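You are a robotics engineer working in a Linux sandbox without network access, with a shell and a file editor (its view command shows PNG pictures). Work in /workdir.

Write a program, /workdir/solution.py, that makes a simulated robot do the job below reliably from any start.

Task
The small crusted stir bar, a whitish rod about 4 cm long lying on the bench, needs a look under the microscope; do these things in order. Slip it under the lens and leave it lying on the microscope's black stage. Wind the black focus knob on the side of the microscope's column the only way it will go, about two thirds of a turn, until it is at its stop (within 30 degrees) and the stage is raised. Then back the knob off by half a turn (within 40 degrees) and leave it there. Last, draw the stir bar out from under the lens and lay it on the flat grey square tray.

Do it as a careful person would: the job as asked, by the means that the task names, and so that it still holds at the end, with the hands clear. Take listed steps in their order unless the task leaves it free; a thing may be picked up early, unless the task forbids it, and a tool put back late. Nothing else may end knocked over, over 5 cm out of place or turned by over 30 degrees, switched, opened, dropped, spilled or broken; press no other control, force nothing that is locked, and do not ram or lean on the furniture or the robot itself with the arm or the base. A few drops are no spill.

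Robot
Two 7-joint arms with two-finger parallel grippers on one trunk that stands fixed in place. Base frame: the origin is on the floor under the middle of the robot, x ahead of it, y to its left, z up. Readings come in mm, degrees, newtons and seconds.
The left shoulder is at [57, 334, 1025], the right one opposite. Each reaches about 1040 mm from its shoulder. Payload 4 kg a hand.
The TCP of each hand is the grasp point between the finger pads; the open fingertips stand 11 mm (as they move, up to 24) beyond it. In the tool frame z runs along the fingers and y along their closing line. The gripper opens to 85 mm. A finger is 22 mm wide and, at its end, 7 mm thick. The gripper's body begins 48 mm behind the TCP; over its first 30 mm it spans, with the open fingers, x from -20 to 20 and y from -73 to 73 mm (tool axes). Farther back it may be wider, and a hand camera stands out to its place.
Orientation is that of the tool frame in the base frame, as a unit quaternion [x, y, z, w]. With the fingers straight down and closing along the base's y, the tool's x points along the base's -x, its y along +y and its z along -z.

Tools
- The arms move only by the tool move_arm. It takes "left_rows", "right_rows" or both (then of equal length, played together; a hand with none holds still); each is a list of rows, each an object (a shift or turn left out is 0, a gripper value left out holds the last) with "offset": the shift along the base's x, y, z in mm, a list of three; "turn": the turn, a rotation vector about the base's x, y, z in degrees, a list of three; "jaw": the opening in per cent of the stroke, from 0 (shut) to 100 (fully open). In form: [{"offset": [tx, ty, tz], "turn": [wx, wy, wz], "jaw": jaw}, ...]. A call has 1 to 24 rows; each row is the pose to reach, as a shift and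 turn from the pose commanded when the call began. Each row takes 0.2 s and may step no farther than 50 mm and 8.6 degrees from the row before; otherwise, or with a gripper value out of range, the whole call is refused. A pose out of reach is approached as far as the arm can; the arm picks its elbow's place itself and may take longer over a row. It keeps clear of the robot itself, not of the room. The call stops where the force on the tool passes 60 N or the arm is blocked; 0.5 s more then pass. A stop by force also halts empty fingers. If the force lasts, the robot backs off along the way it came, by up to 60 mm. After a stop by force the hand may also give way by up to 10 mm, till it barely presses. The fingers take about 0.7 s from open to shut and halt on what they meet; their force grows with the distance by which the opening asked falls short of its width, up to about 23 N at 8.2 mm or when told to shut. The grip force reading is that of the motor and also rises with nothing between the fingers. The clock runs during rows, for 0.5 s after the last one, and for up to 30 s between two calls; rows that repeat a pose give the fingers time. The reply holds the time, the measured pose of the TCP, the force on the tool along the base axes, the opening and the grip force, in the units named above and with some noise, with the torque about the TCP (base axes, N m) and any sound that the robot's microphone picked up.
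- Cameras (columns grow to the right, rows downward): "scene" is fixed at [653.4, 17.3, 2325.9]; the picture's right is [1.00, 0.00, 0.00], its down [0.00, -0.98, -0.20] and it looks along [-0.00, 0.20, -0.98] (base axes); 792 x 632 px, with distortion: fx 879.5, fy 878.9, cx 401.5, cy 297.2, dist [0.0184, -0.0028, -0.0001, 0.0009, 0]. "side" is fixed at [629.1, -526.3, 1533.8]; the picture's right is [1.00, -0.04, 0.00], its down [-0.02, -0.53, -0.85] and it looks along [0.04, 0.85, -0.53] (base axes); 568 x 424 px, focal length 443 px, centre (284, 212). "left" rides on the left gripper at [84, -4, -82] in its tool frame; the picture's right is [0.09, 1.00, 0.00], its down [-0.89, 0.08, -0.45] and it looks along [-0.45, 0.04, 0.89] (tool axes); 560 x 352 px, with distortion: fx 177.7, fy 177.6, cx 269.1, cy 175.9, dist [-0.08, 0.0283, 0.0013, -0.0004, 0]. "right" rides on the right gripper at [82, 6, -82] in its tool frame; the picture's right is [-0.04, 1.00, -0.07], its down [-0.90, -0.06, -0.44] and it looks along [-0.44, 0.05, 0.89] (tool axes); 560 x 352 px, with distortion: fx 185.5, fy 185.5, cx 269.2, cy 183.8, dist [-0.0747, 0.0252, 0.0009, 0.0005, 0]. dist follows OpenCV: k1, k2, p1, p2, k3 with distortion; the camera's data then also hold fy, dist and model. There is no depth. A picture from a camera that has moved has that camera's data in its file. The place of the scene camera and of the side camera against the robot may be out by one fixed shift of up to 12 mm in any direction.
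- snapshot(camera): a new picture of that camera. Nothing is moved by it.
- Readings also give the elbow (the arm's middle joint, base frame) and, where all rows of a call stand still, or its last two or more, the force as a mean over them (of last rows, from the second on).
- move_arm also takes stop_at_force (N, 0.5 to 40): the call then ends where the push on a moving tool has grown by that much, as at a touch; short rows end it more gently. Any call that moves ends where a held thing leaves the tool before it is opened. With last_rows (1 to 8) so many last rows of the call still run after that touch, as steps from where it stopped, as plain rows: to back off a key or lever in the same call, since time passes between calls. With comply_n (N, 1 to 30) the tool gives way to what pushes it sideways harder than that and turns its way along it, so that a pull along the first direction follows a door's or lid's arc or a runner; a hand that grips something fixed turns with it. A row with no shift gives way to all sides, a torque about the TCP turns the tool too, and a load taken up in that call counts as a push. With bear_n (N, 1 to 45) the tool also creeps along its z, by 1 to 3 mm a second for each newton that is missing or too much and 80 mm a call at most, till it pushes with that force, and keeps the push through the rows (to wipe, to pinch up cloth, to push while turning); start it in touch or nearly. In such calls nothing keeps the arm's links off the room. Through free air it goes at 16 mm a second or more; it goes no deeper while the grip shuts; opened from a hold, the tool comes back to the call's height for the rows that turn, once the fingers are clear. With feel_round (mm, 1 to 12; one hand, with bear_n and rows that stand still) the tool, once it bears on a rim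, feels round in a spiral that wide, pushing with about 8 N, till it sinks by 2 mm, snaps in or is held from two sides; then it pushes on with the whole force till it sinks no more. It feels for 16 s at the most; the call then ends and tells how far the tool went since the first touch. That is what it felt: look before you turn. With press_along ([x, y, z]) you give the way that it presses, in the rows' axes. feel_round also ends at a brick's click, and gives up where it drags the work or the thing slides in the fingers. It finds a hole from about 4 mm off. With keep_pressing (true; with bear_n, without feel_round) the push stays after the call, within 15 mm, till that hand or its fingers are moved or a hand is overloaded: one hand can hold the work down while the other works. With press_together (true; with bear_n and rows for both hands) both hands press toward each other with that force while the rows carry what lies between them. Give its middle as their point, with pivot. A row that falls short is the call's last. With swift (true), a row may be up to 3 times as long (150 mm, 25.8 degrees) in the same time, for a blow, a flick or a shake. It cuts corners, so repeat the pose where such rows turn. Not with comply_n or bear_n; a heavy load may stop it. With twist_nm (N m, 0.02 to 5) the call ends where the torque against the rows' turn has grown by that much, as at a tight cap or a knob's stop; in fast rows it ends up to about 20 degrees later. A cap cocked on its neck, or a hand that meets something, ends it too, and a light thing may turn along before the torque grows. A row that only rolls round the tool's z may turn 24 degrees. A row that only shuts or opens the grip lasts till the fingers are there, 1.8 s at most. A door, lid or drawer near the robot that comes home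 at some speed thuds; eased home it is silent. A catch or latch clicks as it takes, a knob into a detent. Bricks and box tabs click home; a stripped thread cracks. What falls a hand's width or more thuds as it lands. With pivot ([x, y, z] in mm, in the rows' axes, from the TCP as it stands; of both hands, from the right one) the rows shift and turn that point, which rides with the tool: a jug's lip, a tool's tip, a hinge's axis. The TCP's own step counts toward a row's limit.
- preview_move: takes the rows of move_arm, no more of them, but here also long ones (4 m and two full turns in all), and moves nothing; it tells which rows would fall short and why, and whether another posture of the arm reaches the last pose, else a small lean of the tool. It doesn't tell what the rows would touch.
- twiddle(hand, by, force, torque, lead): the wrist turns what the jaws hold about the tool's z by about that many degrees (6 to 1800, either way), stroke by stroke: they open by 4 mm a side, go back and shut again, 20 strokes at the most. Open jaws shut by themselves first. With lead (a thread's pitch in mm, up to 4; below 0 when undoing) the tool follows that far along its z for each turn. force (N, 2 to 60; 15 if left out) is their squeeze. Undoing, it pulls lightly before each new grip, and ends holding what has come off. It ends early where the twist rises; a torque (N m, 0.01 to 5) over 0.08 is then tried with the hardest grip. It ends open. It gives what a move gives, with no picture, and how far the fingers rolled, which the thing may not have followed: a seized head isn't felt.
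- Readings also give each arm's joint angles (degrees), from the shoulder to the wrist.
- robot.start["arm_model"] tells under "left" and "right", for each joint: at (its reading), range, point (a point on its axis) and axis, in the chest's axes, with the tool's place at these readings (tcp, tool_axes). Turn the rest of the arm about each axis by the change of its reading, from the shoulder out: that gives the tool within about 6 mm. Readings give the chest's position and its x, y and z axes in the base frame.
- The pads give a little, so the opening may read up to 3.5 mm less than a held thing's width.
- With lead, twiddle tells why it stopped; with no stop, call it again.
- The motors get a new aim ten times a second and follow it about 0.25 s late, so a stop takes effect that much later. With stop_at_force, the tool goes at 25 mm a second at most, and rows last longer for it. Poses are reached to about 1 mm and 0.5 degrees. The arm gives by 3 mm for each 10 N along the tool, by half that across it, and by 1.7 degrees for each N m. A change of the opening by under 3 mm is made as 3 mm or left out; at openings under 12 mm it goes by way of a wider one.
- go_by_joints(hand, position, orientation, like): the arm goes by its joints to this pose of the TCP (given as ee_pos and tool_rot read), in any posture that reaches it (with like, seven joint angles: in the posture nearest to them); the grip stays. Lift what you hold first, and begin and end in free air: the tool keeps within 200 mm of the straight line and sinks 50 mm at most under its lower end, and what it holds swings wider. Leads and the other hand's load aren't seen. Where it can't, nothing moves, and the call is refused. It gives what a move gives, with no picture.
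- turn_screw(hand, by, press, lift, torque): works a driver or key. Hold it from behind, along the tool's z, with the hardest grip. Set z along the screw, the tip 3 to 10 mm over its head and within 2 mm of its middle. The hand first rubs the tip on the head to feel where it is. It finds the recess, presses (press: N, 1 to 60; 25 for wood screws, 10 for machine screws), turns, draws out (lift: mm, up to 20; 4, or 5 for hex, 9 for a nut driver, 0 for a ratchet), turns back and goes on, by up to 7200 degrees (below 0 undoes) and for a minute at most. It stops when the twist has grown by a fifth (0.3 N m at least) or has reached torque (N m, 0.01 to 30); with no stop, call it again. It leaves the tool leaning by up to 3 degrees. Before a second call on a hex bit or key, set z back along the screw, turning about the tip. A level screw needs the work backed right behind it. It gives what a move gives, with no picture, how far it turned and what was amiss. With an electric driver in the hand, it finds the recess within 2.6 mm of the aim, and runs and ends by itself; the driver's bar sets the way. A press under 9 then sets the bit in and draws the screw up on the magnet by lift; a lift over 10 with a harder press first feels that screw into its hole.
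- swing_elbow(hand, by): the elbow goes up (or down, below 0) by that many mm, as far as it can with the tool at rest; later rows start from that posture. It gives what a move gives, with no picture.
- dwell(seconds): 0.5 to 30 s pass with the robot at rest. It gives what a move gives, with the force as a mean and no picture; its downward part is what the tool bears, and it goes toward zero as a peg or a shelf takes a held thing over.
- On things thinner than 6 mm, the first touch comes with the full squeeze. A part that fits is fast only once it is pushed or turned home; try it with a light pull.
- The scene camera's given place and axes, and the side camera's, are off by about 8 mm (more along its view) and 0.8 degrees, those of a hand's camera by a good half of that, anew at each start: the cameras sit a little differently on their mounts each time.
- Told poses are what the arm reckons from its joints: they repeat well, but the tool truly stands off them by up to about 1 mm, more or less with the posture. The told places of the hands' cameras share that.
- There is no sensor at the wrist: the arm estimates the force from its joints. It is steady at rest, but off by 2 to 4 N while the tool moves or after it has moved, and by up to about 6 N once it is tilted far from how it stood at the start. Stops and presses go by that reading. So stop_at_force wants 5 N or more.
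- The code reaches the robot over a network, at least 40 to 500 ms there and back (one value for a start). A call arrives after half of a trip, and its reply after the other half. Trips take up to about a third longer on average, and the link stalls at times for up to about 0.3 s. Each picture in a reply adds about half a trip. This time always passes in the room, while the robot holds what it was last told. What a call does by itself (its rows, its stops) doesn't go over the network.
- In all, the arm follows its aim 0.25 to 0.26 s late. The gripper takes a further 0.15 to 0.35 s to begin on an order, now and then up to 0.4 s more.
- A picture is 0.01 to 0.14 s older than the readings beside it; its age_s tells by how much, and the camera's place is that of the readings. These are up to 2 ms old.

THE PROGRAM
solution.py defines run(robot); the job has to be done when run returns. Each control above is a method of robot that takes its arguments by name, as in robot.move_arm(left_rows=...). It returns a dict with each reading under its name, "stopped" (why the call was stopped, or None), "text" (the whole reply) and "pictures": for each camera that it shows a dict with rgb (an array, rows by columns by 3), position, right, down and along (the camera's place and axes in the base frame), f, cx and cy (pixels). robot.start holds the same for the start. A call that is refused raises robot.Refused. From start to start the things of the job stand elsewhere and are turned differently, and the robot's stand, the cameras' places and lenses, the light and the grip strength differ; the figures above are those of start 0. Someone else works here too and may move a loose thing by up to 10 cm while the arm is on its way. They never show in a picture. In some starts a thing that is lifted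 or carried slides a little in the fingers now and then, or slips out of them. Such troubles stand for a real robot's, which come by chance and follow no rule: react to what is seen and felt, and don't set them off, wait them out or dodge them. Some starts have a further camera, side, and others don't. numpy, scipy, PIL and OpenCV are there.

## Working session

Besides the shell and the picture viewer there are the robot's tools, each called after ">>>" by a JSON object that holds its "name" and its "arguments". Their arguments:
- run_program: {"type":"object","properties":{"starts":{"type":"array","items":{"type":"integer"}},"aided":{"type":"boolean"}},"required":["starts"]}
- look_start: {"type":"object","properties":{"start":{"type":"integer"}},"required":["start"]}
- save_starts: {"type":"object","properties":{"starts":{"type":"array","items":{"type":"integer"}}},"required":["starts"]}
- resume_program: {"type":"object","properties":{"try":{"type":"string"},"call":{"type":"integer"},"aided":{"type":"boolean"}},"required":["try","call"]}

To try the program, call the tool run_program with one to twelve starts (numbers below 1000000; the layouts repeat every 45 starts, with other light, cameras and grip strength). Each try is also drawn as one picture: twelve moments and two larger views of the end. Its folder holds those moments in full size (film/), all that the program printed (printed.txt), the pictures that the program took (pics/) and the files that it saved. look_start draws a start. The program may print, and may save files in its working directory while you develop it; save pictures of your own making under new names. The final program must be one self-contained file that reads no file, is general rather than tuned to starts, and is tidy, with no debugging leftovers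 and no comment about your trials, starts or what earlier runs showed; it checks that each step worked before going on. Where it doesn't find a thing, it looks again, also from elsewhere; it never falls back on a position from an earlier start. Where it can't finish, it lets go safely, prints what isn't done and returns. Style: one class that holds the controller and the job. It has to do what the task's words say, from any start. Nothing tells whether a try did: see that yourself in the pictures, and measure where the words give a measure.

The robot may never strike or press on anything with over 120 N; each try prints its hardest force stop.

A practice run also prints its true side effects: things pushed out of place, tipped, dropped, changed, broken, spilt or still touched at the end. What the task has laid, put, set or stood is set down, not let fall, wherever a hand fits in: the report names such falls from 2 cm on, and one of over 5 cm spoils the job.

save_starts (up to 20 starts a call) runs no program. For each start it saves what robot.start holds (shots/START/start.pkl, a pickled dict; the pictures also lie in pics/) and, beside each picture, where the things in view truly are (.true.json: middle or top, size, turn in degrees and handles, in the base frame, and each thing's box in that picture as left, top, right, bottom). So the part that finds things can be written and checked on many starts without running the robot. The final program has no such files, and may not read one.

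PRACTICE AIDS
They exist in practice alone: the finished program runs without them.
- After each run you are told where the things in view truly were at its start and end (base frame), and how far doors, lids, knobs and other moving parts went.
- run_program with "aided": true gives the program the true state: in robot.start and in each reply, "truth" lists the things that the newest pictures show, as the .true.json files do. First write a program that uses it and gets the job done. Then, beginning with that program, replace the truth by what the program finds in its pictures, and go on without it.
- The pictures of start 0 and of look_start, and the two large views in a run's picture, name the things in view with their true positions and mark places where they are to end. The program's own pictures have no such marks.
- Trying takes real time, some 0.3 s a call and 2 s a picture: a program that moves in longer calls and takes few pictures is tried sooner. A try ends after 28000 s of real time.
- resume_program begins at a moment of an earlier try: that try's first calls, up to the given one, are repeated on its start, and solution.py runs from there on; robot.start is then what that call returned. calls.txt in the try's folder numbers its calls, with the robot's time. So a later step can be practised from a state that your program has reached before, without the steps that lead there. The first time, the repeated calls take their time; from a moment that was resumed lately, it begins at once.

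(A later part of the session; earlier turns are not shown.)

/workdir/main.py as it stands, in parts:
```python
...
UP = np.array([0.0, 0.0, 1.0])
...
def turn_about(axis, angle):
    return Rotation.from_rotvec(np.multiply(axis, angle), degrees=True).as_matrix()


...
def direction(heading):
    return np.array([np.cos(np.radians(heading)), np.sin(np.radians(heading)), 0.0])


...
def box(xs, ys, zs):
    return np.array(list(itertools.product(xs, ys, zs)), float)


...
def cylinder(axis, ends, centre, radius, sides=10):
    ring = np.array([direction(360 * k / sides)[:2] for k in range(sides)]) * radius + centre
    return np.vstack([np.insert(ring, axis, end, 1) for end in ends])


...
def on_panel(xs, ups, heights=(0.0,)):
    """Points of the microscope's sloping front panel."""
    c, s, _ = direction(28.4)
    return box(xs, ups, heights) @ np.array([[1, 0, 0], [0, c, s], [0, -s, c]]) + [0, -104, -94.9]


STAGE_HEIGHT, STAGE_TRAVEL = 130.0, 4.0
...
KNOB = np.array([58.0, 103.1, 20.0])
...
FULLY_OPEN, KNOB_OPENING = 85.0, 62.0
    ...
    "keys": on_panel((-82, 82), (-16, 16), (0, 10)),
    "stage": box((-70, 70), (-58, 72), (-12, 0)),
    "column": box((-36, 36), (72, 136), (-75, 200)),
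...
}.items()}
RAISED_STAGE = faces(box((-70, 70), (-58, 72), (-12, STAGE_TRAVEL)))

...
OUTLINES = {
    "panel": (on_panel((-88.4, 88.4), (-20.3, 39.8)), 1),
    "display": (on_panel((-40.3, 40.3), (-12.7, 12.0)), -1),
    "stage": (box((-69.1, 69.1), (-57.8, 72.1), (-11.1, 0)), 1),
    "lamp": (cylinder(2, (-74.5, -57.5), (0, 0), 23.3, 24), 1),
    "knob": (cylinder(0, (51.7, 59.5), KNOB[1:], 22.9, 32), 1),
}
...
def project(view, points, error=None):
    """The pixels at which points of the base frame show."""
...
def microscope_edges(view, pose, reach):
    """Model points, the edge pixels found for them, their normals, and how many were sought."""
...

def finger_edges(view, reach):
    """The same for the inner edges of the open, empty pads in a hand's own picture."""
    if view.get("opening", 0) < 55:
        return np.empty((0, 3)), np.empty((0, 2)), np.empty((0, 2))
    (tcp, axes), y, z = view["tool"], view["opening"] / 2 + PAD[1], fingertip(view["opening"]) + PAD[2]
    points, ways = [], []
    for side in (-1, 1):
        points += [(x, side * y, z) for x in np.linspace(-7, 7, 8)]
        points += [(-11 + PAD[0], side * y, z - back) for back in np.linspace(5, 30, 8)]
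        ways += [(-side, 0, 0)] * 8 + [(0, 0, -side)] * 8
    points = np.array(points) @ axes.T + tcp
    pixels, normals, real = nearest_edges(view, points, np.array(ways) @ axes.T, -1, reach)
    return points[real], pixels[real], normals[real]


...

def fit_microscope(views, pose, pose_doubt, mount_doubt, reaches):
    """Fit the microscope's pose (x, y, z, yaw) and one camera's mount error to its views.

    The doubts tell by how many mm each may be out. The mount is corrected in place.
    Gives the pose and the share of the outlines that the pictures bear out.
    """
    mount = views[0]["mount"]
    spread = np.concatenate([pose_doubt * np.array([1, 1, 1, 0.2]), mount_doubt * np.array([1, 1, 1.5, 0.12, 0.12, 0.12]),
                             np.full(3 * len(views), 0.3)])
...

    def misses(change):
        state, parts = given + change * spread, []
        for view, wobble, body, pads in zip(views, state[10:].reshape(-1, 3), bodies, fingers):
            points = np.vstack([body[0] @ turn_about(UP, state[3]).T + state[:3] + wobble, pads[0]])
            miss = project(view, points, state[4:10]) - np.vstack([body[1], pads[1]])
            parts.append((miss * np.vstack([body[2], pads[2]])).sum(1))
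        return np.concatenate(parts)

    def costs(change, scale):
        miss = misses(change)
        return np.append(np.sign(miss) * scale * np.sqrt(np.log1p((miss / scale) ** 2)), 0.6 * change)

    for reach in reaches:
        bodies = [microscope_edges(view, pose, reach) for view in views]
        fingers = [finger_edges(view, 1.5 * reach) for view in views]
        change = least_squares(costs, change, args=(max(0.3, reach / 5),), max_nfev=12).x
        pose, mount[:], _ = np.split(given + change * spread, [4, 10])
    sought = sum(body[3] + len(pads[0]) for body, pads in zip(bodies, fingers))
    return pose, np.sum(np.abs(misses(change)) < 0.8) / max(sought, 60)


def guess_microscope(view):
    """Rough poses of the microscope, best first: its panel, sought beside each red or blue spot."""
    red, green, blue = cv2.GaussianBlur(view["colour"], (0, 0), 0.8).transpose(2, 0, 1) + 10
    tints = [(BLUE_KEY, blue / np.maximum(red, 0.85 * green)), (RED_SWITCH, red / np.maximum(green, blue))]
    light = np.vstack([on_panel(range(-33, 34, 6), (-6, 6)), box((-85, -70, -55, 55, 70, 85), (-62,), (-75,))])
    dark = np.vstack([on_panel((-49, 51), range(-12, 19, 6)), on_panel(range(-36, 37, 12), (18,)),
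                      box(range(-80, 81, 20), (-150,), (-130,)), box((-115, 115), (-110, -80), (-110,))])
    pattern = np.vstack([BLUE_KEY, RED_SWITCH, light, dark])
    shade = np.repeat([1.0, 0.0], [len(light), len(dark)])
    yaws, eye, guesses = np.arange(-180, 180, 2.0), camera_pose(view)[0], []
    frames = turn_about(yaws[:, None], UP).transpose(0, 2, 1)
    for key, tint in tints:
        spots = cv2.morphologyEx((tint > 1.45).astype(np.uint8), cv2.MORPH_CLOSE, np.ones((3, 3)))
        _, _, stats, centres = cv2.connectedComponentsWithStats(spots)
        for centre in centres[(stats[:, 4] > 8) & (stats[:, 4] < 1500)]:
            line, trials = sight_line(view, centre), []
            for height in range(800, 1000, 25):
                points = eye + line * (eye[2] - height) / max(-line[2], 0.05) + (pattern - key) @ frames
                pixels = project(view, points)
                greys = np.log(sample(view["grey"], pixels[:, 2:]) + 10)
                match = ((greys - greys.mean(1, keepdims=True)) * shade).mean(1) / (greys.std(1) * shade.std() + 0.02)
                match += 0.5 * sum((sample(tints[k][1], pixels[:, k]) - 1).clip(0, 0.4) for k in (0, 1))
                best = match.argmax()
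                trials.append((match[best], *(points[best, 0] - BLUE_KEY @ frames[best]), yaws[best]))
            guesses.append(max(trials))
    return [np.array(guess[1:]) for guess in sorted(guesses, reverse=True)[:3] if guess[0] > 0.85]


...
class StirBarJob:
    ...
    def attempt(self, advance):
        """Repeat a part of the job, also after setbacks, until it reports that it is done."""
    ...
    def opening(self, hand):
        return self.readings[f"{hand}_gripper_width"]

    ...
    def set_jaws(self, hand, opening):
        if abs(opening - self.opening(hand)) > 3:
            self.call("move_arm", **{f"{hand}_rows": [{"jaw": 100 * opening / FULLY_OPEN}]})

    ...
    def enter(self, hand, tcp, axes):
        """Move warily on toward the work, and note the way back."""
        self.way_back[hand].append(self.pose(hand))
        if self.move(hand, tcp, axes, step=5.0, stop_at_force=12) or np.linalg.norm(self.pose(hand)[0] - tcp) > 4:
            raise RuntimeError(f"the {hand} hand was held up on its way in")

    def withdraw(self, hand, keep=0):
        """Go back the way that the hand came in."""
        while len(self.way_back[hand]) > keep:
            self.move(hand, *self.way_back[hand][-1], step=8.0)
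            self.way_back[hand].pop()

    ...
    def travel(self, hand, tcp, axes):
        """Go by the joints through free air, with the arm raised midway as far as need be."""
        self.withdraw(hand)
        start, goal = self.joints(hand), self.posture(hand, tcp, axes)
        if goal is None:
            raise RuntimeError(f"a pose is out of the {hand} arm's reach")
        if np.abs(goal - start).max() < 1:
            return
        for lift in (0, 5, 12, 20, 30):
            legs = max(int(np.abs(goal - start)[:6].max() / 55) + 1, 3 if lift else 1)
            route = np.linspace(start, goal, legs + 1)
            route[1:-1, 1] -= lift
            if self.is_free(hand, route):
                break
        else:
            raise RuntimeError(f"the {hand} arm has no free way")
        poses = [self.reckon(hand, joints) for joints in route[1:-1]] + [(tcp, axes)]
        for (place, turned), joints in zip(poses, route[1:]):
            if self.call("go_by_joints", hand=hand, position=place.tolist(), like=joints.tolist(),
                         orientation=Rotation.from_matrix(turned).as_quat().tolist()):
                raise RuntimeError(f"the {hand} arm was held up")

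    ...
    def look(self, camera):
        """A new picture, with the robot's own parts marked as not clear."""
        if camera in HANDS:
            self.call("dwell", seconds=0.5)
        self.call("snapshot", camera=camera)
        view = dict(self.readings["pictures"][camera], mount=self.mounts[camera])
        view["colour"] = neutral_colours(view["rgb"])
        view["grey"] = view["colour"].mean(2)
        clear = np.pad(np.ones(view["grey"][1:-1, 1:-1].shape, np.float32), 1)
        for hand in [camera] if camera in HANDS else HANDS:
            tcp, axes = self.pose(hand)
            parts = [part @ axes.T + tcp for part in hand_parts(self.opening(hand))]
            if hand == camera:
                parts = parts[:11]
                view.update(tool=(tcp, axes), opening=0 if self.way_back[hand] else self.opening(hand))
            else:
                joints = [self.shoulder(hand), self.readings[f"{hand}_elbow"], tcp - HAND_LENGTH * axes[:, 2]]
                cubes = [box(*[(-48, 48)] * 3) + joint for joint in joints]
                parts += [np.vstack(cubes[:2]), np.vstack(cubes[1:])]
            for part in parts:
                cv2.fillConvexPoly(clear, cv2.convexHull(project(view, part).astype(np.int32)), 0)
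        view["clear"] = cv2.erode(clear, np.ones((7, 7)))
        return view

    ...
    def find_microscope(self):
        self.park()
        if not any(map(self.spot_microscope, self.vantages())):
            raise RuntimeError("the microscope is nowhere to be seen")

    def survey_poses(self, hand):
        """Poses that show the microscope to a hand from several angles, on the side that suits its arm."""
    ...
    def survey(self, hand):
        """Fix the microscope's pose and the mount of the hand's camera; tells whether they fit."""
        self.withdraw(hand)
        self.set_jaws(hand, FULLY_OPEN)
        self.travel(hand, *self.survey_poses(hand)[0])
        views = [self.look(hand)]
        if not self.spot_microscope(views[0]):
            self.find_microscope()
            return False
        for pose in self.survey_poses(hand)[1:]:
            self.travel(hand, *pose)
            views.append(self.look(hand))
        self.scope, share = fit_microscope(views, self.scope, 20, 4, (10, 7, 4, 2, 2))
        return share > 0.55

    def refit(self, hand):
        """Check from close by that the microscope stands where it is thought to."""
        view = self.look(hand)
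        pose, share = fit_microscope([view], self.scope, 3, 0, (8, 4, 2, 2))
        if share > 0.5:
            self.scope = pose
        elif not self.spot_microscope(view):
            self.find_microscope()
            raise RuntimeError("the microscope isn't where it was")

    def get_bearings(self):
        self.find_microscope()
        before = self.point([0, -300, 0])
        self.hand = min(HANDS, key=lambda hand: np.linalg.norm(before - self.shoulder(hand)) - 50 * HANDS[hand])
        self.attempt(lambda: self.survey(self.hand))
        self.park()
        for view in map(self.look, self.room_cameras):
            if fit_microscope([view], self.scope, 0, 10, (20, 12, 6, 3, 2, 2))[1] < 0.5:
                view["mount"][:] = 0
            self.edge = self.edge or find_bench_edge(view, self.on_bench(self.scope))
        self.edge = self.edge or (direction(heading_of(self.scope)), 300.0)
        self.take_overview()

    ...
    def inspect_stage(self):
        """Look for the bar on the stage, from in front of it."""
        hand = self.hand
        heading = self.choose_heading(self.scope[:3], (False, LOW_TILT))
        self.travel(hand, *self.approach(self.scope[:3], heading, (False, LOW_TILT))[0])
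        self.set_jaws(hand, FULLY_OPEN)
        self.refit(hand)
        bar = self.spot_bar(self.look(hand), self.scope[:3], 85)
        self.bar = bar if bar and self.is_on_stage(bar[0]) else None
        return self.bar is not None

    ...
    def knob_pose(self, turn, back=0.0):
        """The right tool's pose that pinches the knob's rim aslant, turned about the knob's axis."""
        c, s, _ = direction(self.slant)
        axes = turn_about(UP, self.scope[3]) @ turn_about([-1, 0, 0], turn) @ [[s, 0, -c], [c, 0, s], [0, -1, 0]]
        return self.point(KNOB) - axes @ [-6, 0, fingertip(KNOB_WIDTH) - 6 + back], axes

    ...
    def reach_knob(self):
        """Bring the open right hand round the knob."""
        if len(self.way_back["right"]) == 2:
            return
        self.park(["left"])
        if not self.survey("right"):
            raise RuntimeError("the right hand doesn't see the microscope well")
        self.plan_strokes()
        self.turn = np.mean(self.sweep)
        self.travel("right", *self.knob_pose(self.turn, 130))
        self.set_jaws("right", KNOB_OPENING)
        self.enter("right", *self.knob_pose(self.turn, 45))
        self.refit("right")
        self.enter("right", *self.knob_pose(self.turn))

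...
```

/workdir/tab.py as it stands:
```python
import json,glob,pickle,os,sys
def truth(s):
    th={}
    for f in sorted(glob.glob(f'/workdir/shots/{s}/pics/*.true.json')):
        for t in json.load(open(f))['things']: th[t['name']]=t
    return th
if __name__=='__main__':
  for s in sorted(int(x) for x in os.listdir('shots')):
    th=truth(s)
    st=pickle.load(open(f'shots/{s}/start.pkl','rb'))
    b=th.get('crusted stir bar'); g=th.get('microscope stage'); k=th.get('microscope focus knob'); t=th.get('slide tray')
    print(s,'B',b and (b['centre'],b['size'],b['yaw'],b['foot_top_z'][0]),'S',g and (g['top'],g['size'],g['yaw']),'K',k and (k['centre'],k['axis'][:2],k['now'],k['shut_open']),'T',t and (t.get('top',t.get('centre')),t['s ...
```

```bash
cd /workdir && python3 cal.py 0 1 2>&1 | grep "^{" ; python3 - <<'EOF'
s=open('main.py').read()
a=s.index('def finger_edges');b=s.index('def fit_microscope')
s=s[:a]+s[b:]
a=s.index('    def misses(change)');b=s.index('def guess_microscope')
s=s[:a]+'''    def misses(change):
        state, parts = given + change * spread, []
        for view, wobble, (points, pixels, normals, _) in zip(views, state[10:].reshape(-1, 3), edges):
            shown = project(view, points @ turn_about(UP, state[3]).T + state[:3] + wobble, state[4:10])
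            parts.append(((shown - pixels) * normals).sum(1))
        return np.concatenate(parts)

    def costs(change, scale):
        miss = misses(change)
        return np.append(np.sign(miss) * scale * np.sqrt(np.log1p((miss / scale) ** 2)), 0.6 * change)

    for reach in reaches:
        edges = [microscope_edges(view, pose, reach) for view in views]
        change = least_squares(costs, change, args=(max(0.3, reach / 5),), max_nfev=12).x
        pose, mount[:], _ = np.split(given + change * spread, [4, 10])
    return pose, np.sum(np.abs(misses(change)) < 0.8) / max(sum(sought for *_, sought in edges), 60)


'''+s[b:]
s=s.replace('''                parts = parts[:11]
                view.update(tool=(tcp, axes), opening=0 if self.way_back[hand] else self.opening(hand))
''','''                parts = parts[:11]
''')
open('main.py','w').write(s)
EOF
```

```text
{'px': 88.5, 'pl': -20.0, 'ph': 40.1, 'dx': 40.2, 'dl': -12.6, 'dh': 11.9, 'pY': -103.6, 'pZ': -94.9, 'slope': 28.6, 'sx': 69.3, 'sf': -58.8, 'sb': 72.4, 'sz': -10.5, 'l0': -74.2, 'l1': -56.8, 'lr': 23.2, 'k0': 51.5, 'k1': 59.6, 'ky': 103.2, 'kz': 20.8, 'kr': 22.6, 'fy': 0.3, 'fz': 0.3, 'ft': 7.7, 'fb': -11.2, 'fr': 35.0}
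```

```bash
cd /workdir && python3 - <<'EOF'
s=open('main.py').read()
s=s.replace("direction(28.4)","direction(28.6)").replace("[0, -104, -94.9]","[0, -103.6, -95.6]")
s=s.replace("on_panel((-88.4, 88.4), (-20.3, 39.8))","on_panel((-88.5, 88.5), (-20.0, 40.1))").replace("on_panel((-40.3, 40.3), (-12.7, 12.0))","on_panel((-40.2, 40.2), (-12.6, 11.9))")
s=s.replace("box((-69.1, 69.1), (-57.8, 72.1), (-11.1, 0))","box((-69.3, 69.3), (-58.8, 72.4), (-11.2, -0.7))").replace("cylinder(2, (-74.5, -57.5), (0, 0), 23.3, 24)","cylinder(2, (-74.9, -57.5), (0, 0), 23.2, 24)").replace("cylinder(0, (51.7, 59.5), KNOB[1:], 22.9, 32)","cylinder(0, (51.5, 59.6), KNOB[1:], 22.6, 32)")
s=s.replace("box((-70, 70), (-58, 72), (-12, 0))","box((-70, 70), (-59, 73), (-12, 0))").replace("box((-70, 70), (-58, 72), (-12, STAGE_TRAVEL))","box((-70, 70), (-59, 73), (-12, STAGE_TRAVEL))")
open('main.py','w').write(s)
EOF
cat main.py hooks.py > solution.py
```

```text
(no output)
```

>>> {"name": "run_program", "arguments": {"starts": [4], "aided": true}}

```text
start 4: the program ran to its end; ended at 445 s after 279 calls; force stops 0; side effects: none; picture: runs/008_start4/film.png
truly, at the start (base frame, mm): crusted stir bar middle [743.0, 384.0, 850.0], turned 178.0 degrees; microscope stage top [947.0, 123.0, 976.0], turned -109.0 degrees; microscope focus knob middle [1027.0, 40.0, 996.0], turned to -0.0 degrees (shut 0.0, open 240.0); slide tray top [645.0, 126.0, 850.0], turned 19.0 degrees; purple lens cloth middle [635.0, -116.0, 849.0], its own corners [[588.0, -190.0, 852.0], [703.0, -162.0, 849.0], [681.0, -46.0, 851.0], [566.0, -74.0, 849.0]], 100% lying open; electroporation cuvette middle [625.0, -289.0, 871.0], turned -31.0 degrees
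truly, at the end (base frame, mm): crusted stir bar middle [645.0, 130.0, 854.0], turned 141.0 degrees; microscope stage top [947.0, 123.0, 977.0], turned -109.0 degrees; microscope focus knob middle [1027.0, 40.0, 996.0], turned to 64.3 degrees (shut 0.0, open 240.0); slide tray top [645.0, 126.0, 850.0], turned 19.0 degrees
truly, parts that move: microscope focus knob turns from 0 (shut) to 240 (open) degrees: -0 at the start, -0 to 240 on the way, 64.3 at the end; electroporator voltage dial turns from 0 (shut) to 240 (open) degrees: 0 at the start, 0 to 0 on the way, 0 at the end; colony counter power switch turns from -10 (shut) to 10 (open) degrees: -10 at the start, -10 to -10 on the way, -10 at the end; colony counter zero key slides from 0 (shut) to 2 (open) mm: -0 at the start, -0 to -0 on the way, -0 at the end; colony counter magnifier turns from 0 (shut) to 100 (open) degrees: 0 at the start, 0 to 0 on the way, 0 at the end; colony counter pressure pad slides from 0 (shut) to 2 (open) mm: -0 at the start, -0 to -0 on the way, -0 at the end; microscope power switch turns from -10 (shut) to 10 (open) degrees: -10 at the start, -10 to -10 on the way, -10 at the end; microscope capture key slides from 0 (shut) to 2 (open) mm: -0 at the start, -0 to -0 on the way, -0 at the end
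Done: lay the stir bar on the tray
```

View /workdir/runs/008_start4/film.png

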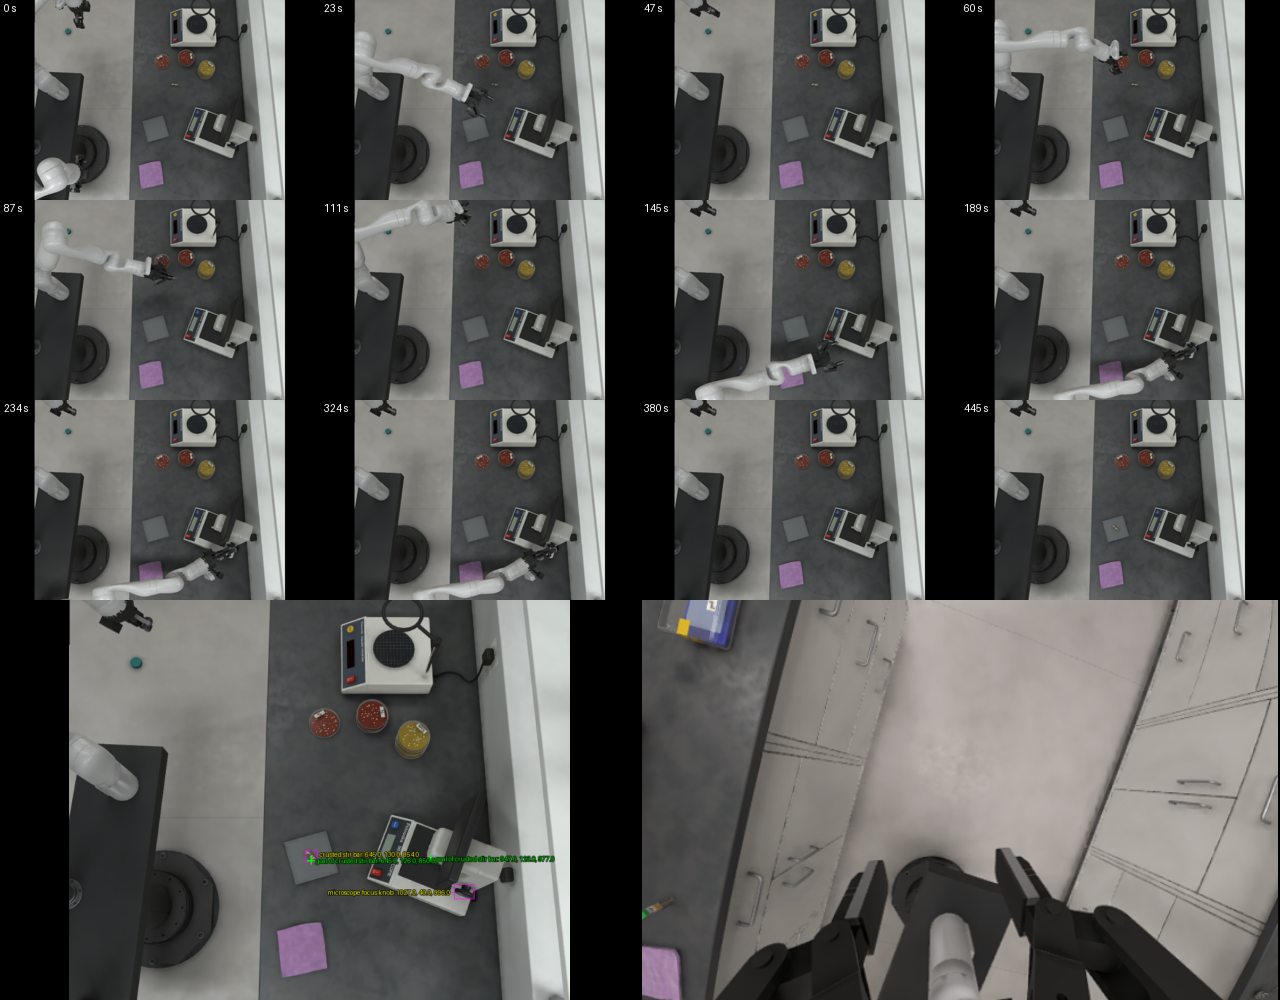

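```bash
cd /workdir && cp main.py v1.py && wc -l runs/008_start4/trace.txt && awk '/Done: find/,/Done: lay the stir bar under/' runs/008_start4/trace.txt | sed 's/put_under_lens\///; s/  */ /g; s/ T \[[^]]*\]//' | cut -c1-175
```

```text
321 runs/008_start4/trace.txt
## Done: find the microscope and the tray
 look 8 scene find_bar/likely_places/take_overview
 find_trays [(1.0, [645.0, 125.0, 850.0], 20), (0.78, [1110.0, 131.0, 850.0], 80), (0.77, [1290.0, -148.0, 850.0], 5)] (0.2s)
 look 9 scene find_bar/likely_places
 look 10 side find_bar/likely_places
 find_bars [(1.17, [743.6, 385.1, 850.0], 178), (0.5, [919.5, 241.1, 850.0], 162)] (0.4s)
 51.9 l find_bar/inspect/travel [ 466.4 588.3 1111.7] F [-0.7 -1.3 1.2] w 85.1 q [-31 7 0 91 3 59 -6] ez 1442 dq 2 
 54.8 l find_bar/inspect/travel [ 668. 324.2 1046.3] F [ 0. -1.7 -1. ] w 85.1 q [ 2 22 0 87 5 42 -10] ez 1414 dq 0 
 look 11 left find_bar/inspect
 find_bars [(1.19, [741.8, 385.0, 850.0], 178), (0.46, [883.9, 238.5, 850.0], 166), (0.44, [626.5, 528.1, 850.0], 94)] (0.1s)
 58.2 l find_bar/inspect/travel [ 657.2 433.7 1045.8] F [ 0.2 -1.7 -0.5] w 85.1 q [-12 22 0 87 -5 41 10] ez 1416 dq 0 
 look 12 left find_bar/inspect
 find_bars [(1.18, [743.0, 383.8, 850.0], 178)] (0.0s)
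 look 13 scene find_bar/inspect
 map_clutter (array([742.4, 384.4, 846. ]), 177.7829531971799) (0.5s)
 choose_grip (357.7829531971799, (False, 28.0)) (0.1s)
 63.1 l pick/travel [699.8 456.6 998. ] F [-0.9 -1.3 0.7] w 85.1 q [-10 25 1 103 2 6 4] ez 1405 dq 6 
 66.4 l pick/travel [701.4 386.1 981.7] F [-1.6 -1.2 -0.1] w 85.1 q [-12 29 -2 118 21 -30 -12] ez 1391 dq 2 
 68.2 l pick/set_jaws [702.2 386.1 982.1] F [-2.1 -0.6 -0.8] w 24.0 q [-12 29 -2 118 21 -30 -12] ez 1391 
 72.2 l pick/enter/move [711.8 385.1 902.5] F [-2.5 -1.2 0.3] w 24.0 q [ -8 41 2 119 18 -43 -9] ez 1342 
 look 14 left pick
 find_bars [(1.17, [743.9, 383.7, 850.0], 178)] (0.0s)
 75.3 l pick/enter/move [723.1 384.2 876.5] F [-2.5 -0.6 1.6] w 24.0 q [ -7 45 3 117 15 -45 -8] ez 1321 
 79.5 l pick/touch_down/move [723.2 384.5 867.4] F [-0.9 0.3 4.1] w 24.0 q [ -7 47 3 117 15 -46 -7] ez 1314 stopped in row 18 (left hand): the force on the tool changed by as 
 80.3 l pick/move [723.2 384.5 867.4] F [-0.6 0.3 3.9] w 24.0 q [ -7 46 3 117 15 -46 -7] ez 1314 
 81.5 l pick/set_jaws [723.1 384.3 867.5] F [-1.2 -0.3 3.5] w 8.3 q [ -7 46 3 117 14 -46 -7] ez 1314 
 82.5 l pick/withdraw/move [723.6 384.4 876.8] F [-2.2 -1.8 0.3] w 8.3 q [ -7 45 3 117 15 -45 -7] ez 1320 
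 83.9 l pick/withdraw/move [711.3 385.9 903.1] F [-0.2 -1.4 -1.6] w 8.3 q [ -9 41 2 119 18 -43 -8] ez 1343 
 86.5 l pick/withdraw/move [703. 385.9 981.7] F [ 0.9 -1.3 -1.2] w 8.3 q [-12 29 -1 118 22 -31 -13] ez 1391 
 choose_heading -19.33274742637728 (0.0s)
 88.8 l carry/travel [ 823.5 166.2 1022.4] F [-1.2 0.6 -2.5] w 8.3 q [ 6 38 -3 89 46 -12 -39] ez 1355 dq 4 
 look 15 left refit
 fit_microscope 1 [ 946.3 123.5 976.2 -109.4] share 0.72 mount [ 1.7 0.2 -7.7 0.2 -0.1 -0. ] (0.0s)
 93.7 l lay/enter/move [ 888.1 144.6 1006.7] F [-1.5 -0.5 -1. ] w 8.3 q [ 2 48 -15 73 53 -2 -39] ez 1306 
 96.1 l lay/enter/move [ 926.9 130.3 1000.9] F [-2. 0.4 -0.7] w 8.3 q [ -1 56 -26 62 55 6 -34] ez 1265 
 99.5 l lay/touch_down/move [926.9 129.4 997.6] F [-1. -0.6 0.7] w 8.3 q [ 0 55 -24 62 55 5 -35] ez 1266 stopped in row 14 (left hand): the force on the tool changed by as muc
 100.3 l lay/move [926.8 129.5 997.8] F [-0.9 -2.5 0.6] w 8.3 q [ -1 56 -25 62 55 6 -34] ez 1265 
 101.5 l lay/set_jaws [927.1 129.9 997.7] F [-0.3 -1.7 -1.3] w 25.9 q [ 0 55 -24 62 55 6 -35] ez 1266 
 102.4 l lay/withdraw/move [ 926.3 130. 1000.9] F [-0.2 -1.9 -0.9] w 25.9 q [ -1 55 -26 62 55 6 -34] ez 1266 
 104.2 l lay/withdraw/move [ 888.2 145.1 1007.9] F [-1.9 0.9 -0.4] w 25.9 q [ 1 48 -16 73 52 -2 -38] ez 1307 
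 look 16 left lay
 find_bars [(1.16, [946.8, 123.3, 980.2], 161)] (0.0s)
 107.9 l lay/withdraw/move [ 823.2 166.3 1022.4] F [-1.2 -0.2 -1.9] w 25.9 q [ 6 38 -4 89 44 -12 -37] ez 1356 
## Done: lay the stir bar under the lens
```

```bash
cd /workdir && awk '/plan_strokes/,/Done: back/' runs/008_start4/trace.txt | sed 's/wind_knob\///; s/back_knob_off\///; s/  */ /g' | grep -v look | cut -c1-165 > my/k.txt; head -22 my/k.txt; echo ...; grep -B 14 "Done: wind" my/k.txt; grep -E "read_pointer" my/k.txt | awk 'NR%2==0{printf "%s%s ",$2,$3}'; echo; grep -o "ez [0-9]*" my/k.txt | sort | sed -n '1p;$p'
```

```text
 plan_strokes (40, [-12, 12]) (0.1s)
 145.3 r reach_knob/travel [ 858.9 -0.3 1030.8] F [ 1.7 -3.4 -1.9] T [-0.02, -0.1, 0.36] w 85.1 q [ 23 52 0 82 -5 -36 -7] ez 1286 dq 1 
 151.0 r reach_knob/travel [902.1 -44.6 997.1] F [ 1.6 -0.7 -0.8] T [-0.13, -0.07, 0.06] w 85.1 q [ 10 62 -4 74 26 -48 -104] ez 1222 dq 4 
 152.4 r reach_knob/set_jaws [902.1 -44.5 997. ] F [ 1.7 -0.5 -0.9] T [-0.13, -0.09, 0.04] w 62.4 q [ 10 62 -4 74 26 -48 -104] ez 1222 
 156.6 r reach_knob/enter/move [975.1 -0.1 996.5] F [ 1. -3.4 -2.1] T [-0.11, -0.16, 0.43] w 62.1 q [ 13 72 -5 48 31 -33 -112] ez 1154 
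 fit_microscope 1 [ 945.1 121.3 977.4 -109.9] share 0.70 mount [ 1.2 2.5 1.5 -0.2 -0.4 0. ] (0.1s)
 160.5 r reach_knob/enter/move [1012.1 18.3 997.1] F [ 2.1 -3. -1. ] T [-0.22, -0.01, 0.42] w 62.4 q [ 14 80 -6 29 40 -23 -121] ez 1099 
 161.7 r stroke [1011.8 19.5 996.5] F [ 0.1 -3.4 -2. ] T [-0.14, -0.09, 0.34] w 62.4 q [ 15 85 -4 25 33 -31 -108] ez 1061 
 read_pointer (328.0, -0.0) (0.0s)
 164.6 r stroke/set_jaws [1011.9 19.1 995.6] F [ 0.1 -2.6 -1.2] T [-0.2, 0.03, 0.23] w 45.4 q [ 15 85 -4 25 33 -31 -108] ez 1061 
 167.2 r stroke [1011.7 18.5 998.1] F [ 2.4 -1.8 0.3] T [-0.26, 0.07, 0.12] w 45.4 q [ 14 78 -10 27 73 -14 -160] ez 1116 
 168.7 r stroke/set_jaws [1011.7 18.5 997.9] F [-0.3 -1. -0.8] T [-0.07, -0.07, -0.07] w 62.1 q [ 14 78 -9 27 76 -14 -163] ez 1116 
 read_pointer (354.0, 24.2) (0.0s)
 stroke (np.float64(24.0), 26.0) (0.0s)
 172.0 r stroke [1011.8 19.6 996.9] F [ 0.9 -3.8 -3.1] T [-0.07, -0.2, 0.6] w 62.1 q [ 15 85 -3 24 32 -31 -108] ez 1058 
 read_pointer (352.0, 24.2) (0.0s)
 175.7 r stroke/set_jaws [1011.9 19.1 995.3] F [ 0.7 -3. -2.2] T [-0.08, -0.06, 0.41] w 46.1 q [ 15 85 -3 25 32 -31 -108] ez 1060 
 178.3 r stroke [1011.8 18.8 998.1] F [ 0.7 -3.6 -3.7] T [0.06, -0.13, 0.26] w 45.4 q [ 14 78 -9 27 72 -14 -160] ez 1117 
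 180.3 r stroke/set_jaws [1012.2 19.5 998.1] F [ 1.2 -2.3 -2.1] T [-0.08, -0.17, 0.35] w 62.4 q [ 14 78 -10 27 72 -14 -159] ez 1114 
 read_pointer (18.0, 47.6) (0.0s)
 stroke (np.float64(24.0), 26.0) (0.0s)
 183.3 r stroke [1011. 18.5 996.5] F [ 2.3 -3.4 -1.3] T [-0.27, -0.15, 0.48] w 62.4 q [ 16 84 0 26 30 -32 -108] ez 1065 
...
 269.8 r stroke [1011.5 17.8 997.3] F [ 1.8 -2.9 -1. ] T [-0.14, -0.1, 0.32] w 62.4 q [ 18 82 14 28 25 -30 -122] ez 1081 
 read_pointer (196.0, 227.8) (0.0s)
 273.8 r stroke/set_jaws [1011.6 17.8 996. ] F [ 0.1 -4.4 -1. ] T [-0.12, -0.09, 0.32] w 44.8 q [ 18 82 14 28 25 -30 -122] ez 1080 
 275.8 r stroke [1011.6 17.6 997.5] F [ 0.3 -5.3 -3.1] T [0.1, -0.3, 0.55] w 44.8 q [ 18 78 10 30 46 -22 -147] ez 1112 stopped in row 6 (right hand): the torque grew
 277.8 r stroke/set_jaws [1011.7 17.7 995.8] F [ 0.7 -3.2 -0.4] T [-0.17, -0.08, 0.38] w 62.4 q [ 18 78 10 29 45 -22 -147] ez 1111 
 read_pointer (208.0, 240.0) (0.0s)
 stroke (np.int64(14), 12.0) (0.0s)
 280.4 r stroke [1011.6 18.4 996.8] F [ 2.7 -2.1 -0.8] T [-0.18, -0.03, 0.38] w 62.4 q [ 18 82 13 28 26 -30 -121] ez 1081 
 read_pointer (208.0, 240.0) (0.0s)
 283.5 r stroke/set_jaws [1011.3 18.5 996.2] F [ 1.4 -1.3 -0.7] T [-0.26, 0.01, 0.21] w 45.1 q [ 18 82 13 28 26 -30 -121] ez 1080 
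 284.6 r stroke [1010.2 17.9 996.3] F [-0.1 -3.2 -1.3] T [-0.22, -0.16, 0.31] w 44.5 q [ 18 81 12 30 27 -29 -123] ez 1089 stopped in row 3 (right hand): the torque g
 285.9 r stroke/set_jaws [1011.3 18.2 996.4] F [ 2.5 -2.5 -0.3] T [-0.28, -0.04, 0.3] w 62.1 q [ 18 81 12 29 28 -29 -123] ez 1088 
 read_pointer (206.0, 238.7) (0.0s)
 stroke (np.int64(14), -2.0) (0.0s)
## Done: wind the focus knob to its stop
(354.0,24.2) (18.0,47.6) (44.0,71.0) (70.0,94.8) (96.0,118.7) (118.0,143.5) (142.0,167.2) (164.0,191.2) (186.0,214.8) (196.0,227.8) (208.0,240.0) (206.0,238.7) (186.0,214.9) (164.0,190.9) (140.0,166.5) (116.0,141.3) (90.0,114.5) (64.0,89.7) (36.0,64.4) 
ez 1058
ez 1286
```

```bash
cd /workdir && python3 - <<'EOF'
s=open('main.py').read()
a=s.index('    def refit(self');b=s.index('    def get_bearings')
s=s[:a]+'''    def check_microscope(self, hand):
        """See from close by whether the microscope has been shifted, and if so where it is now."""
        view = self.look(hand)
        pose, share = fit_microscope([view], self.scope, 3, 0, (8, 4, 2, 2))
        if share < 0.45:
            self.find_microscope()
            self.attempt(lambda: self.survey(hand))
            raise RuntimeError("the microscope wasn't where it was expected")
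        if np.linalg.norm(pose - self.scope) > 3:
            self.scope = pose

'''+s[b:]
s=s.replace("self.refit(","self.check_microscope(")
s=s.replace('''        self.set_jaws("right", KNOB_OPENING)
        self.enter("right", *self.knob_pose(self.turn, 45))
        self.check_microscope("right")
''','''        self.set_jaws("right", KNOB_OPENING)
        self.check_microscope("right")
        self.enter("right", *self.knob_pose(self.turn, 30))
''')
s=s.replace('''        self.withdraw(hand)
        self.set_jaws(hand, FULLY_OPEN)
        self.travel(hand, *self.survey_poses(hand)[0])
''','''        self.travel(hand, *self.survey_poses(hand)[0])
''')
open('main.py','w').write(s)
EOF
cat main.py hooks.py > solution.py
```

```text
(no output)
```

>>> {"name": "run_program", "arguments": {"starts": [6,19,25,11]}}

```text
start 6: the program ran to its end; ended at 315 s after 166 calls; force stops 0; side effects: none; picture: runs/009_start6/film.png
truly, at the start (base frame, mm): crusted stir bar middle [624.0, -223.0, 847.0], turned 126.0 degrees; microscope stage top [710.0, -624.0, 973.0], turned -158.0 degrees; microscope focus knob middle [701.0, -739.0, 993.0], turned to -0.0 degrees (shut 0.0, open 240.0); slide tray top [448.0, -453.0, 847.0], turned -32.0 degrees; slide tray middle [448.0, -453.0, 846.0], turned -32.0 degrees; purple lens cloth middle [324.0, -550.0, 846.0], its own corners [[238.0, -564.0, 848.0], [335.0, -631.0, 846.0], [407.0, -537.0, 847.0], [310.0, -470.0, 846.0]], 100% lying open; microscope power switch middle [603.0, -553.0, 879.0], turned to -10.0 degrees (shut -10.0, open 10.0); microscope stage carriage middle [715.0, -637.0, 962.0], slid to -0.0 (shut 0.0, open 4.0); microscope middle [714.0, -633.0, 1073.0], turned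 -158.0 degrees; microscope capture key middle [733.0, -501.0, 878.0], slid to -0.0 (shut 0.0, open 2.0); electroporation cuvette middle [235.0, -700.0, 867.0], turned -144.0 degrees; agar plate middle [682.0, -165.0, 850.0], turned -172.0 degrees
truly, at the end (base frame, mm): crusted stir bar middle [710.0, -621.0, 977.0], turned 123.0 degrees; microscope stage top [710.0, -624.0, 973.0], turned -158.0 degrees; microscope focus knob middle [701.0, -739.0, 993.0], turned to -0.0 degrees (shut 0.0, open 240.0); slide tray top [448.0, -453.0, 847.0], turned -32.0 degrees; electroporation cuvette middle [235.0, -700.0, 867.0], turned -144.0 degrees; electroporator voltage dial middle [165.0, -866.0, 902.0], turned to 0.0 degrees (shut 0.0, open 240.0); purple lens cloth middle [324.0, -550.0, 846.0], its own corners [[238.0, -564.0, 848.0], [335.0, -631.0, 846.0], [407.0, -537.0, 847.0], [310.0, -470.0, 846.0]], 100% lying open; electroporator pulse key middle [115.0, -922.0, 888.0], slid to -0.0 (shut 0.0, open 2.0); electroporator lid middle [227.0, -1015.0, 947.0], turned to -0.0 degrees (shut 0.0, open 92.0); slide tray middle [448.0, -453.0, 846.0], turned -32.0 degrees; electroporator power switch middle [72.0, -963.0, 889.0], turned to -10.0 degrees (shut -10.0, open 10.0); electroporator middle [188.0, -974.0, 880.0], turned -136.0 degrees
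truly, parts that move: microscope focus knob turns from 0 (shut) to 240 (open) degrees: -0 at the start, -0 to -0 on the way, -0 at the end; microscope power switch turns from -10 (shut) to 10 (open) degrees: -10 at the start, -10 to -10 on the way, -10 at the end; microscope stage carriage slides from 0 (shut) to 4 (open) mm: -0 at the start, -0 to -0 on the way, -0 at the end; microscope capture key slides from 0 (shut) to 2 (open) mm: -0 at the start, -0 to -0 on the way, -0 at the end; electroporator voltage dial turns from 0 (shut) to 240 (open) degrees: 0 at the start, 0 to 0 on the way, 0 at the end; electroporator pulse key slides from 0 (shut) to 2 (open) mm: -0 at the start, -0 to -0 on the way, -0 at the end; electroporator lid turns from 0 (shut) to 92 (open) degrees: -0 at the start, -0 to -0 on the way, -0 at the end; electroporator power switch turns from -10 (shut) to 10 (open) degrees: -10 at the start, -10 to -10 on the way, -10 at the end
Trying again: the right arm has no free way.
Trying again: the right arm has no free way.
Trying again: the right arm has no free way.
Trying again: the right arm has no free way.
Trying again: the right arm has no free way.
Trying again: the right arm has no free way.
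Trying again: the right arm has no free way.
Trying again: the right arm has no free way.
Giving up: too many setbacks. Not done: wind the focus knob to its stop; back the knob off by half a turn; lay the stir bar on the tray.

start 19: the program ran to its end; ended at 360 s after 189 calls; force stops 0; side effects: none; picture: runs/009_start19/film.png
truly, at the start (base frame, mm): crusted stir bar middle [814.0, 366.0, 846.0], turned -105.0 degrees; microscope stage top [893.0, 22.0, 972.0], turned -115.0 degrees; microscope focus knob middle [964.0, -69.0, 992.0], turned to -0.0 degrees (shut 0.0, open 240.0); slide tray top [582.0, 104.0, 846.0], turned -18.0 degrees; purple lens cloth middle [559.0, -185.0, 845.0], its own corners [[505.0, -253.0, 848.0], [622.0, -237.0, 845.0], [612.0, -119.0, 847.0], [494.0, -136.0, 845.0]], 100% lying open; electroporation cuvette middle [589.0, -332.0, 867.0], turned -98.0 degrees; agar plate middle [548.0, 519.0, 850.0], turned -97.0 degrees; slide tray middle [582.0, 104.0, 845.0], turned -18.0 degrees
truly, at the end (base frame, mm): crusted stir bar middle [891.0, 23.0, 976.0], turned 155.0 degrees; microscope stage top [893.0, 22.0, 972.0], turned -115.0 degrees; microscope focus knob middle [964.0, -69.0, 992.0], turned to -0.0 degrees (shut 0.0, open 240.0); slide tray top [582.0, 104.0, 846.0], turned -18.0 degrees
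truly, parts that move: microscope focus knob turns from 0 (shut) to 240 (open) degrees: -0 at the start, -0 to -0 on the way, -0 at the end; colony counter power switch turns from -10 (shut) to 10 (open) degrees: -10 at the start, -10 to -10 on the way, -10 at the end; colony counter zero key slides from 0 (shut) to 2 (open) mm: -0 at the start, -0 to -0 on the way, -0 at the end; colony counter magnifier turns from 0 (shut) to 100 (open) degrees: 0 at the start, 0 to 0 on the way, 0 at the end; colony counter pressure pad slides from 0 (shut) to 2 (open) mm: -0 at the start, -0 to -0 on the way, -0 at the end; microscope capture key slides from 0 (shut) to 2 (open) mm: -0 at the start, -0 to -0 on the way, -0 at the end; microscope power switch turns from -10 (shut) to 10 (open) degrees: -10 at the start, -10 to -10 on the way, -10 at the end; microscope stage carriage slides from 0 (shut) to 4 (open) mm: -0 at the start, -0 to -0 on the way, -0 at the end
Trying again: the stir bar slipped out of the fingers.
Trying again: the right arm has no free way.
Trying again: the right arm has no free way.
Trying again: the right arm has no free way.
Trying again: the right arm has no free way.
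Trying again: the right arm has no free way.
Trying again: the right arm has no free way.
Trying again: the right arm has no free way.
Trying again: the right arm has no free way.
Giving up: too many setbacks. Not done: wind the focus knob to its stop; back the knob off by half a turn; lay the stir bar on the tray.

start 25: the program ran to its end; ended at 189 s after 90 calls; force stops 0; side effects: crusted bar is still touched; crusted bar doesn't lie flat; picture: runs/009_start25/film.png
truly, at the start (base frame, mm): crusted stir bar middle [587.0, 580.0, 851.0], turned 128.0 degrees; microscope stage top [851.0, 158.0, 977.0], turned -105.0 degrees; microscope focus knob middle [937.0, 80.0, 997.0], turned to -0.0 degrees (shut 0.0, open 240.0); slide tray top [524.0, 189.0, 851.0], turned -3.0 degrees; slide tray middle [524.0, 189.0, 850.0], turned -3.0 degrees; purple lens cloth middle [556.0, -102.0, 850.0], its own corners [[515.0, -178.0, 853.0], [627.0, -142.0, 850.0], [597.0, -28.0, 852.0], [484.0, -64.0, 850.0]], 100% lying open; agar plate middle [445.0, 527.0, 855.0], turned -56.0 degrees
truly, at the end (base frame, mm): crusted stir bar middle [206.0, 645.0, 1134.0], turned 65.0 degrees; microscope stage top [851.0, 158.0, 977.0], turned -105.0 degrees; microscope focus knob middle [937.0, 80.0, 997.0], turned to -0.0 degrees (shut 0.0, open 240.0); slide tray top [524.0, 189.0, 851.0], turned -3.0 degrees; agar plate middle [445.0, 527.0, 855.0], turned -56.0 degrees
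truly, parts that move: microscope focus knob turns from 0 (shut) to 240 (open) degrees: -0 at the start, -0 to -0 on the way, -0 at the end; colony counter power switch turns from -10 (shut) to 10 (open) degrees: -10 at the start, -10 to -10 on the way, -10 at the end; electroporator voltage dial turns from 0 (shut) to 240 (open) degrees: 0 at the start, 0 to 0 on the way, 0 at the end; electroporator pulse key slides from 0 (shut) to 2 (open) mm: -0 at the start, -0 to -0 on the way, -0 at the end; electroporator power switch turns from -10 (shut) to 10 (open) degrees: -10 at the start, -10 to -10 on the way, -10 at the end; colony counter magnifier turns from 0 (shut) to 100 (open) degrees: 0 at the start, 0 to 0 on the way, 0 at the end; colony counter zero key slides from 0 (shut) to 2 (open) mm: -0 at the start, -0 to -0 on the way, -0 at the end; colony counter pressure pad slides from 0 (shut) to 2 (open) mm: -0 at the start, -0 to -0 on the way, -0 at the end
Trying again: the left hand was held up on its way in.
Trying again: the left hand was held up on its way in.
Trying again: the left hand was held up on its way in.
Trying again: the left hand was held up on its way in.
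Trying again: the left hand was held up on its way in.
Trying again: the left hand was held up on its way in.
Trying again: the left hand was held up on its way in.
Trying again: the left hand was held up on its way in.
Giving up: too many setbacks. Not done: lay the stir bar under the lens; wind the focus knob to its stop; back the knob off by half a turn; lay the stir bar on the tray.
Could not clear the hands: the left hand was held up on its way in.

start 11: the program ran to its end; ended at 434 s after 268 calls; force stops 0; side effects: none; picture: runs/009_start11/film.png
truly, at the start (base frame, mm): crusted stir bar middle [456.0, 415.0, 845.0], turned -159.0 degrees; microscope stage top [889.0, 195.0, 971.0], turned -106.0 degrees; microscope focus knob middle [973.0, 115.0, 991.0], turned to -0.0 degrees (shut 0.0, open 240.0); slide tray top [530.0, 142.0, 845.0], turned 1.0 degrees; purple lens cloth middle [590.0, -60.0, 844.0], its own corners [[547.0, -136.0, 847.0], [660.0, -102.0, 844.0], [632.0, 13.0, 846.0], [519.0, -22.0, 844.0]], 100% lying open; slide tray middle [530.0, 142.0, 844.0], turned 1.0 degrees; electroporation cuvette middle [590.0, -219.0, 866.0], turned -136.0 degrees
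truly, at the end (base frame, mm): crusted stir bar middle [531.0, 141.0, 849.0], turned 118.0 degrees; microscope stage top [889.0, 195.0, 972.0], turned -106.0 degrees; microscope focus knob middle [973.0, 116.0, 991.0], turned to 57.9 degrees (shut 0.0, open 240.0); slide tray top [530.0, 142.0, 845.0], turned 1.0 degrees; agar plate middle [510.0, 559.0, 849.0], turned -48.0 degrees
truly, parts that move: microscope focus knob turns from 0 (shut) to 240 (open) degrees: -0 at the start, -0 to 240 on the way, 57.9 at the end; electroporator voltage dial turns from 0 (shut) to 240 (open) degrees: 0 at the start, 0 to 0 on the way, 0 at the end; electroporator pulse key slides from 0 (shut) to 2 (open) mm: -0 at the start, -0 to -0 on the way, -0 at the end; electroporator power switch turns from -10 (shut) to 10 (open) degrees: -10 at the start, -10 to -10 on the way, -10 at the end; colony counter power switch turns from -10 (shut) to 10 (open) degrees: -10 at the start, -10 to -10 on the way, -10 at the end; colony counter zero key slides from 0 (shut) to 2 (open) mm: -0 at the start, -0 to -0 on the way, -0 at the end; colony counter magnifier turns from 0 (shut) to 100 (open) degrees: 0 at the start, 0 to 0 on the way, 0 at the end; colony counter pressure pad slides from 0 (shut) to 2 (open) mm: -0 at the start, -0 to -0 on the way, -0 at the end
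Done: lay the stir bar on the tray
```

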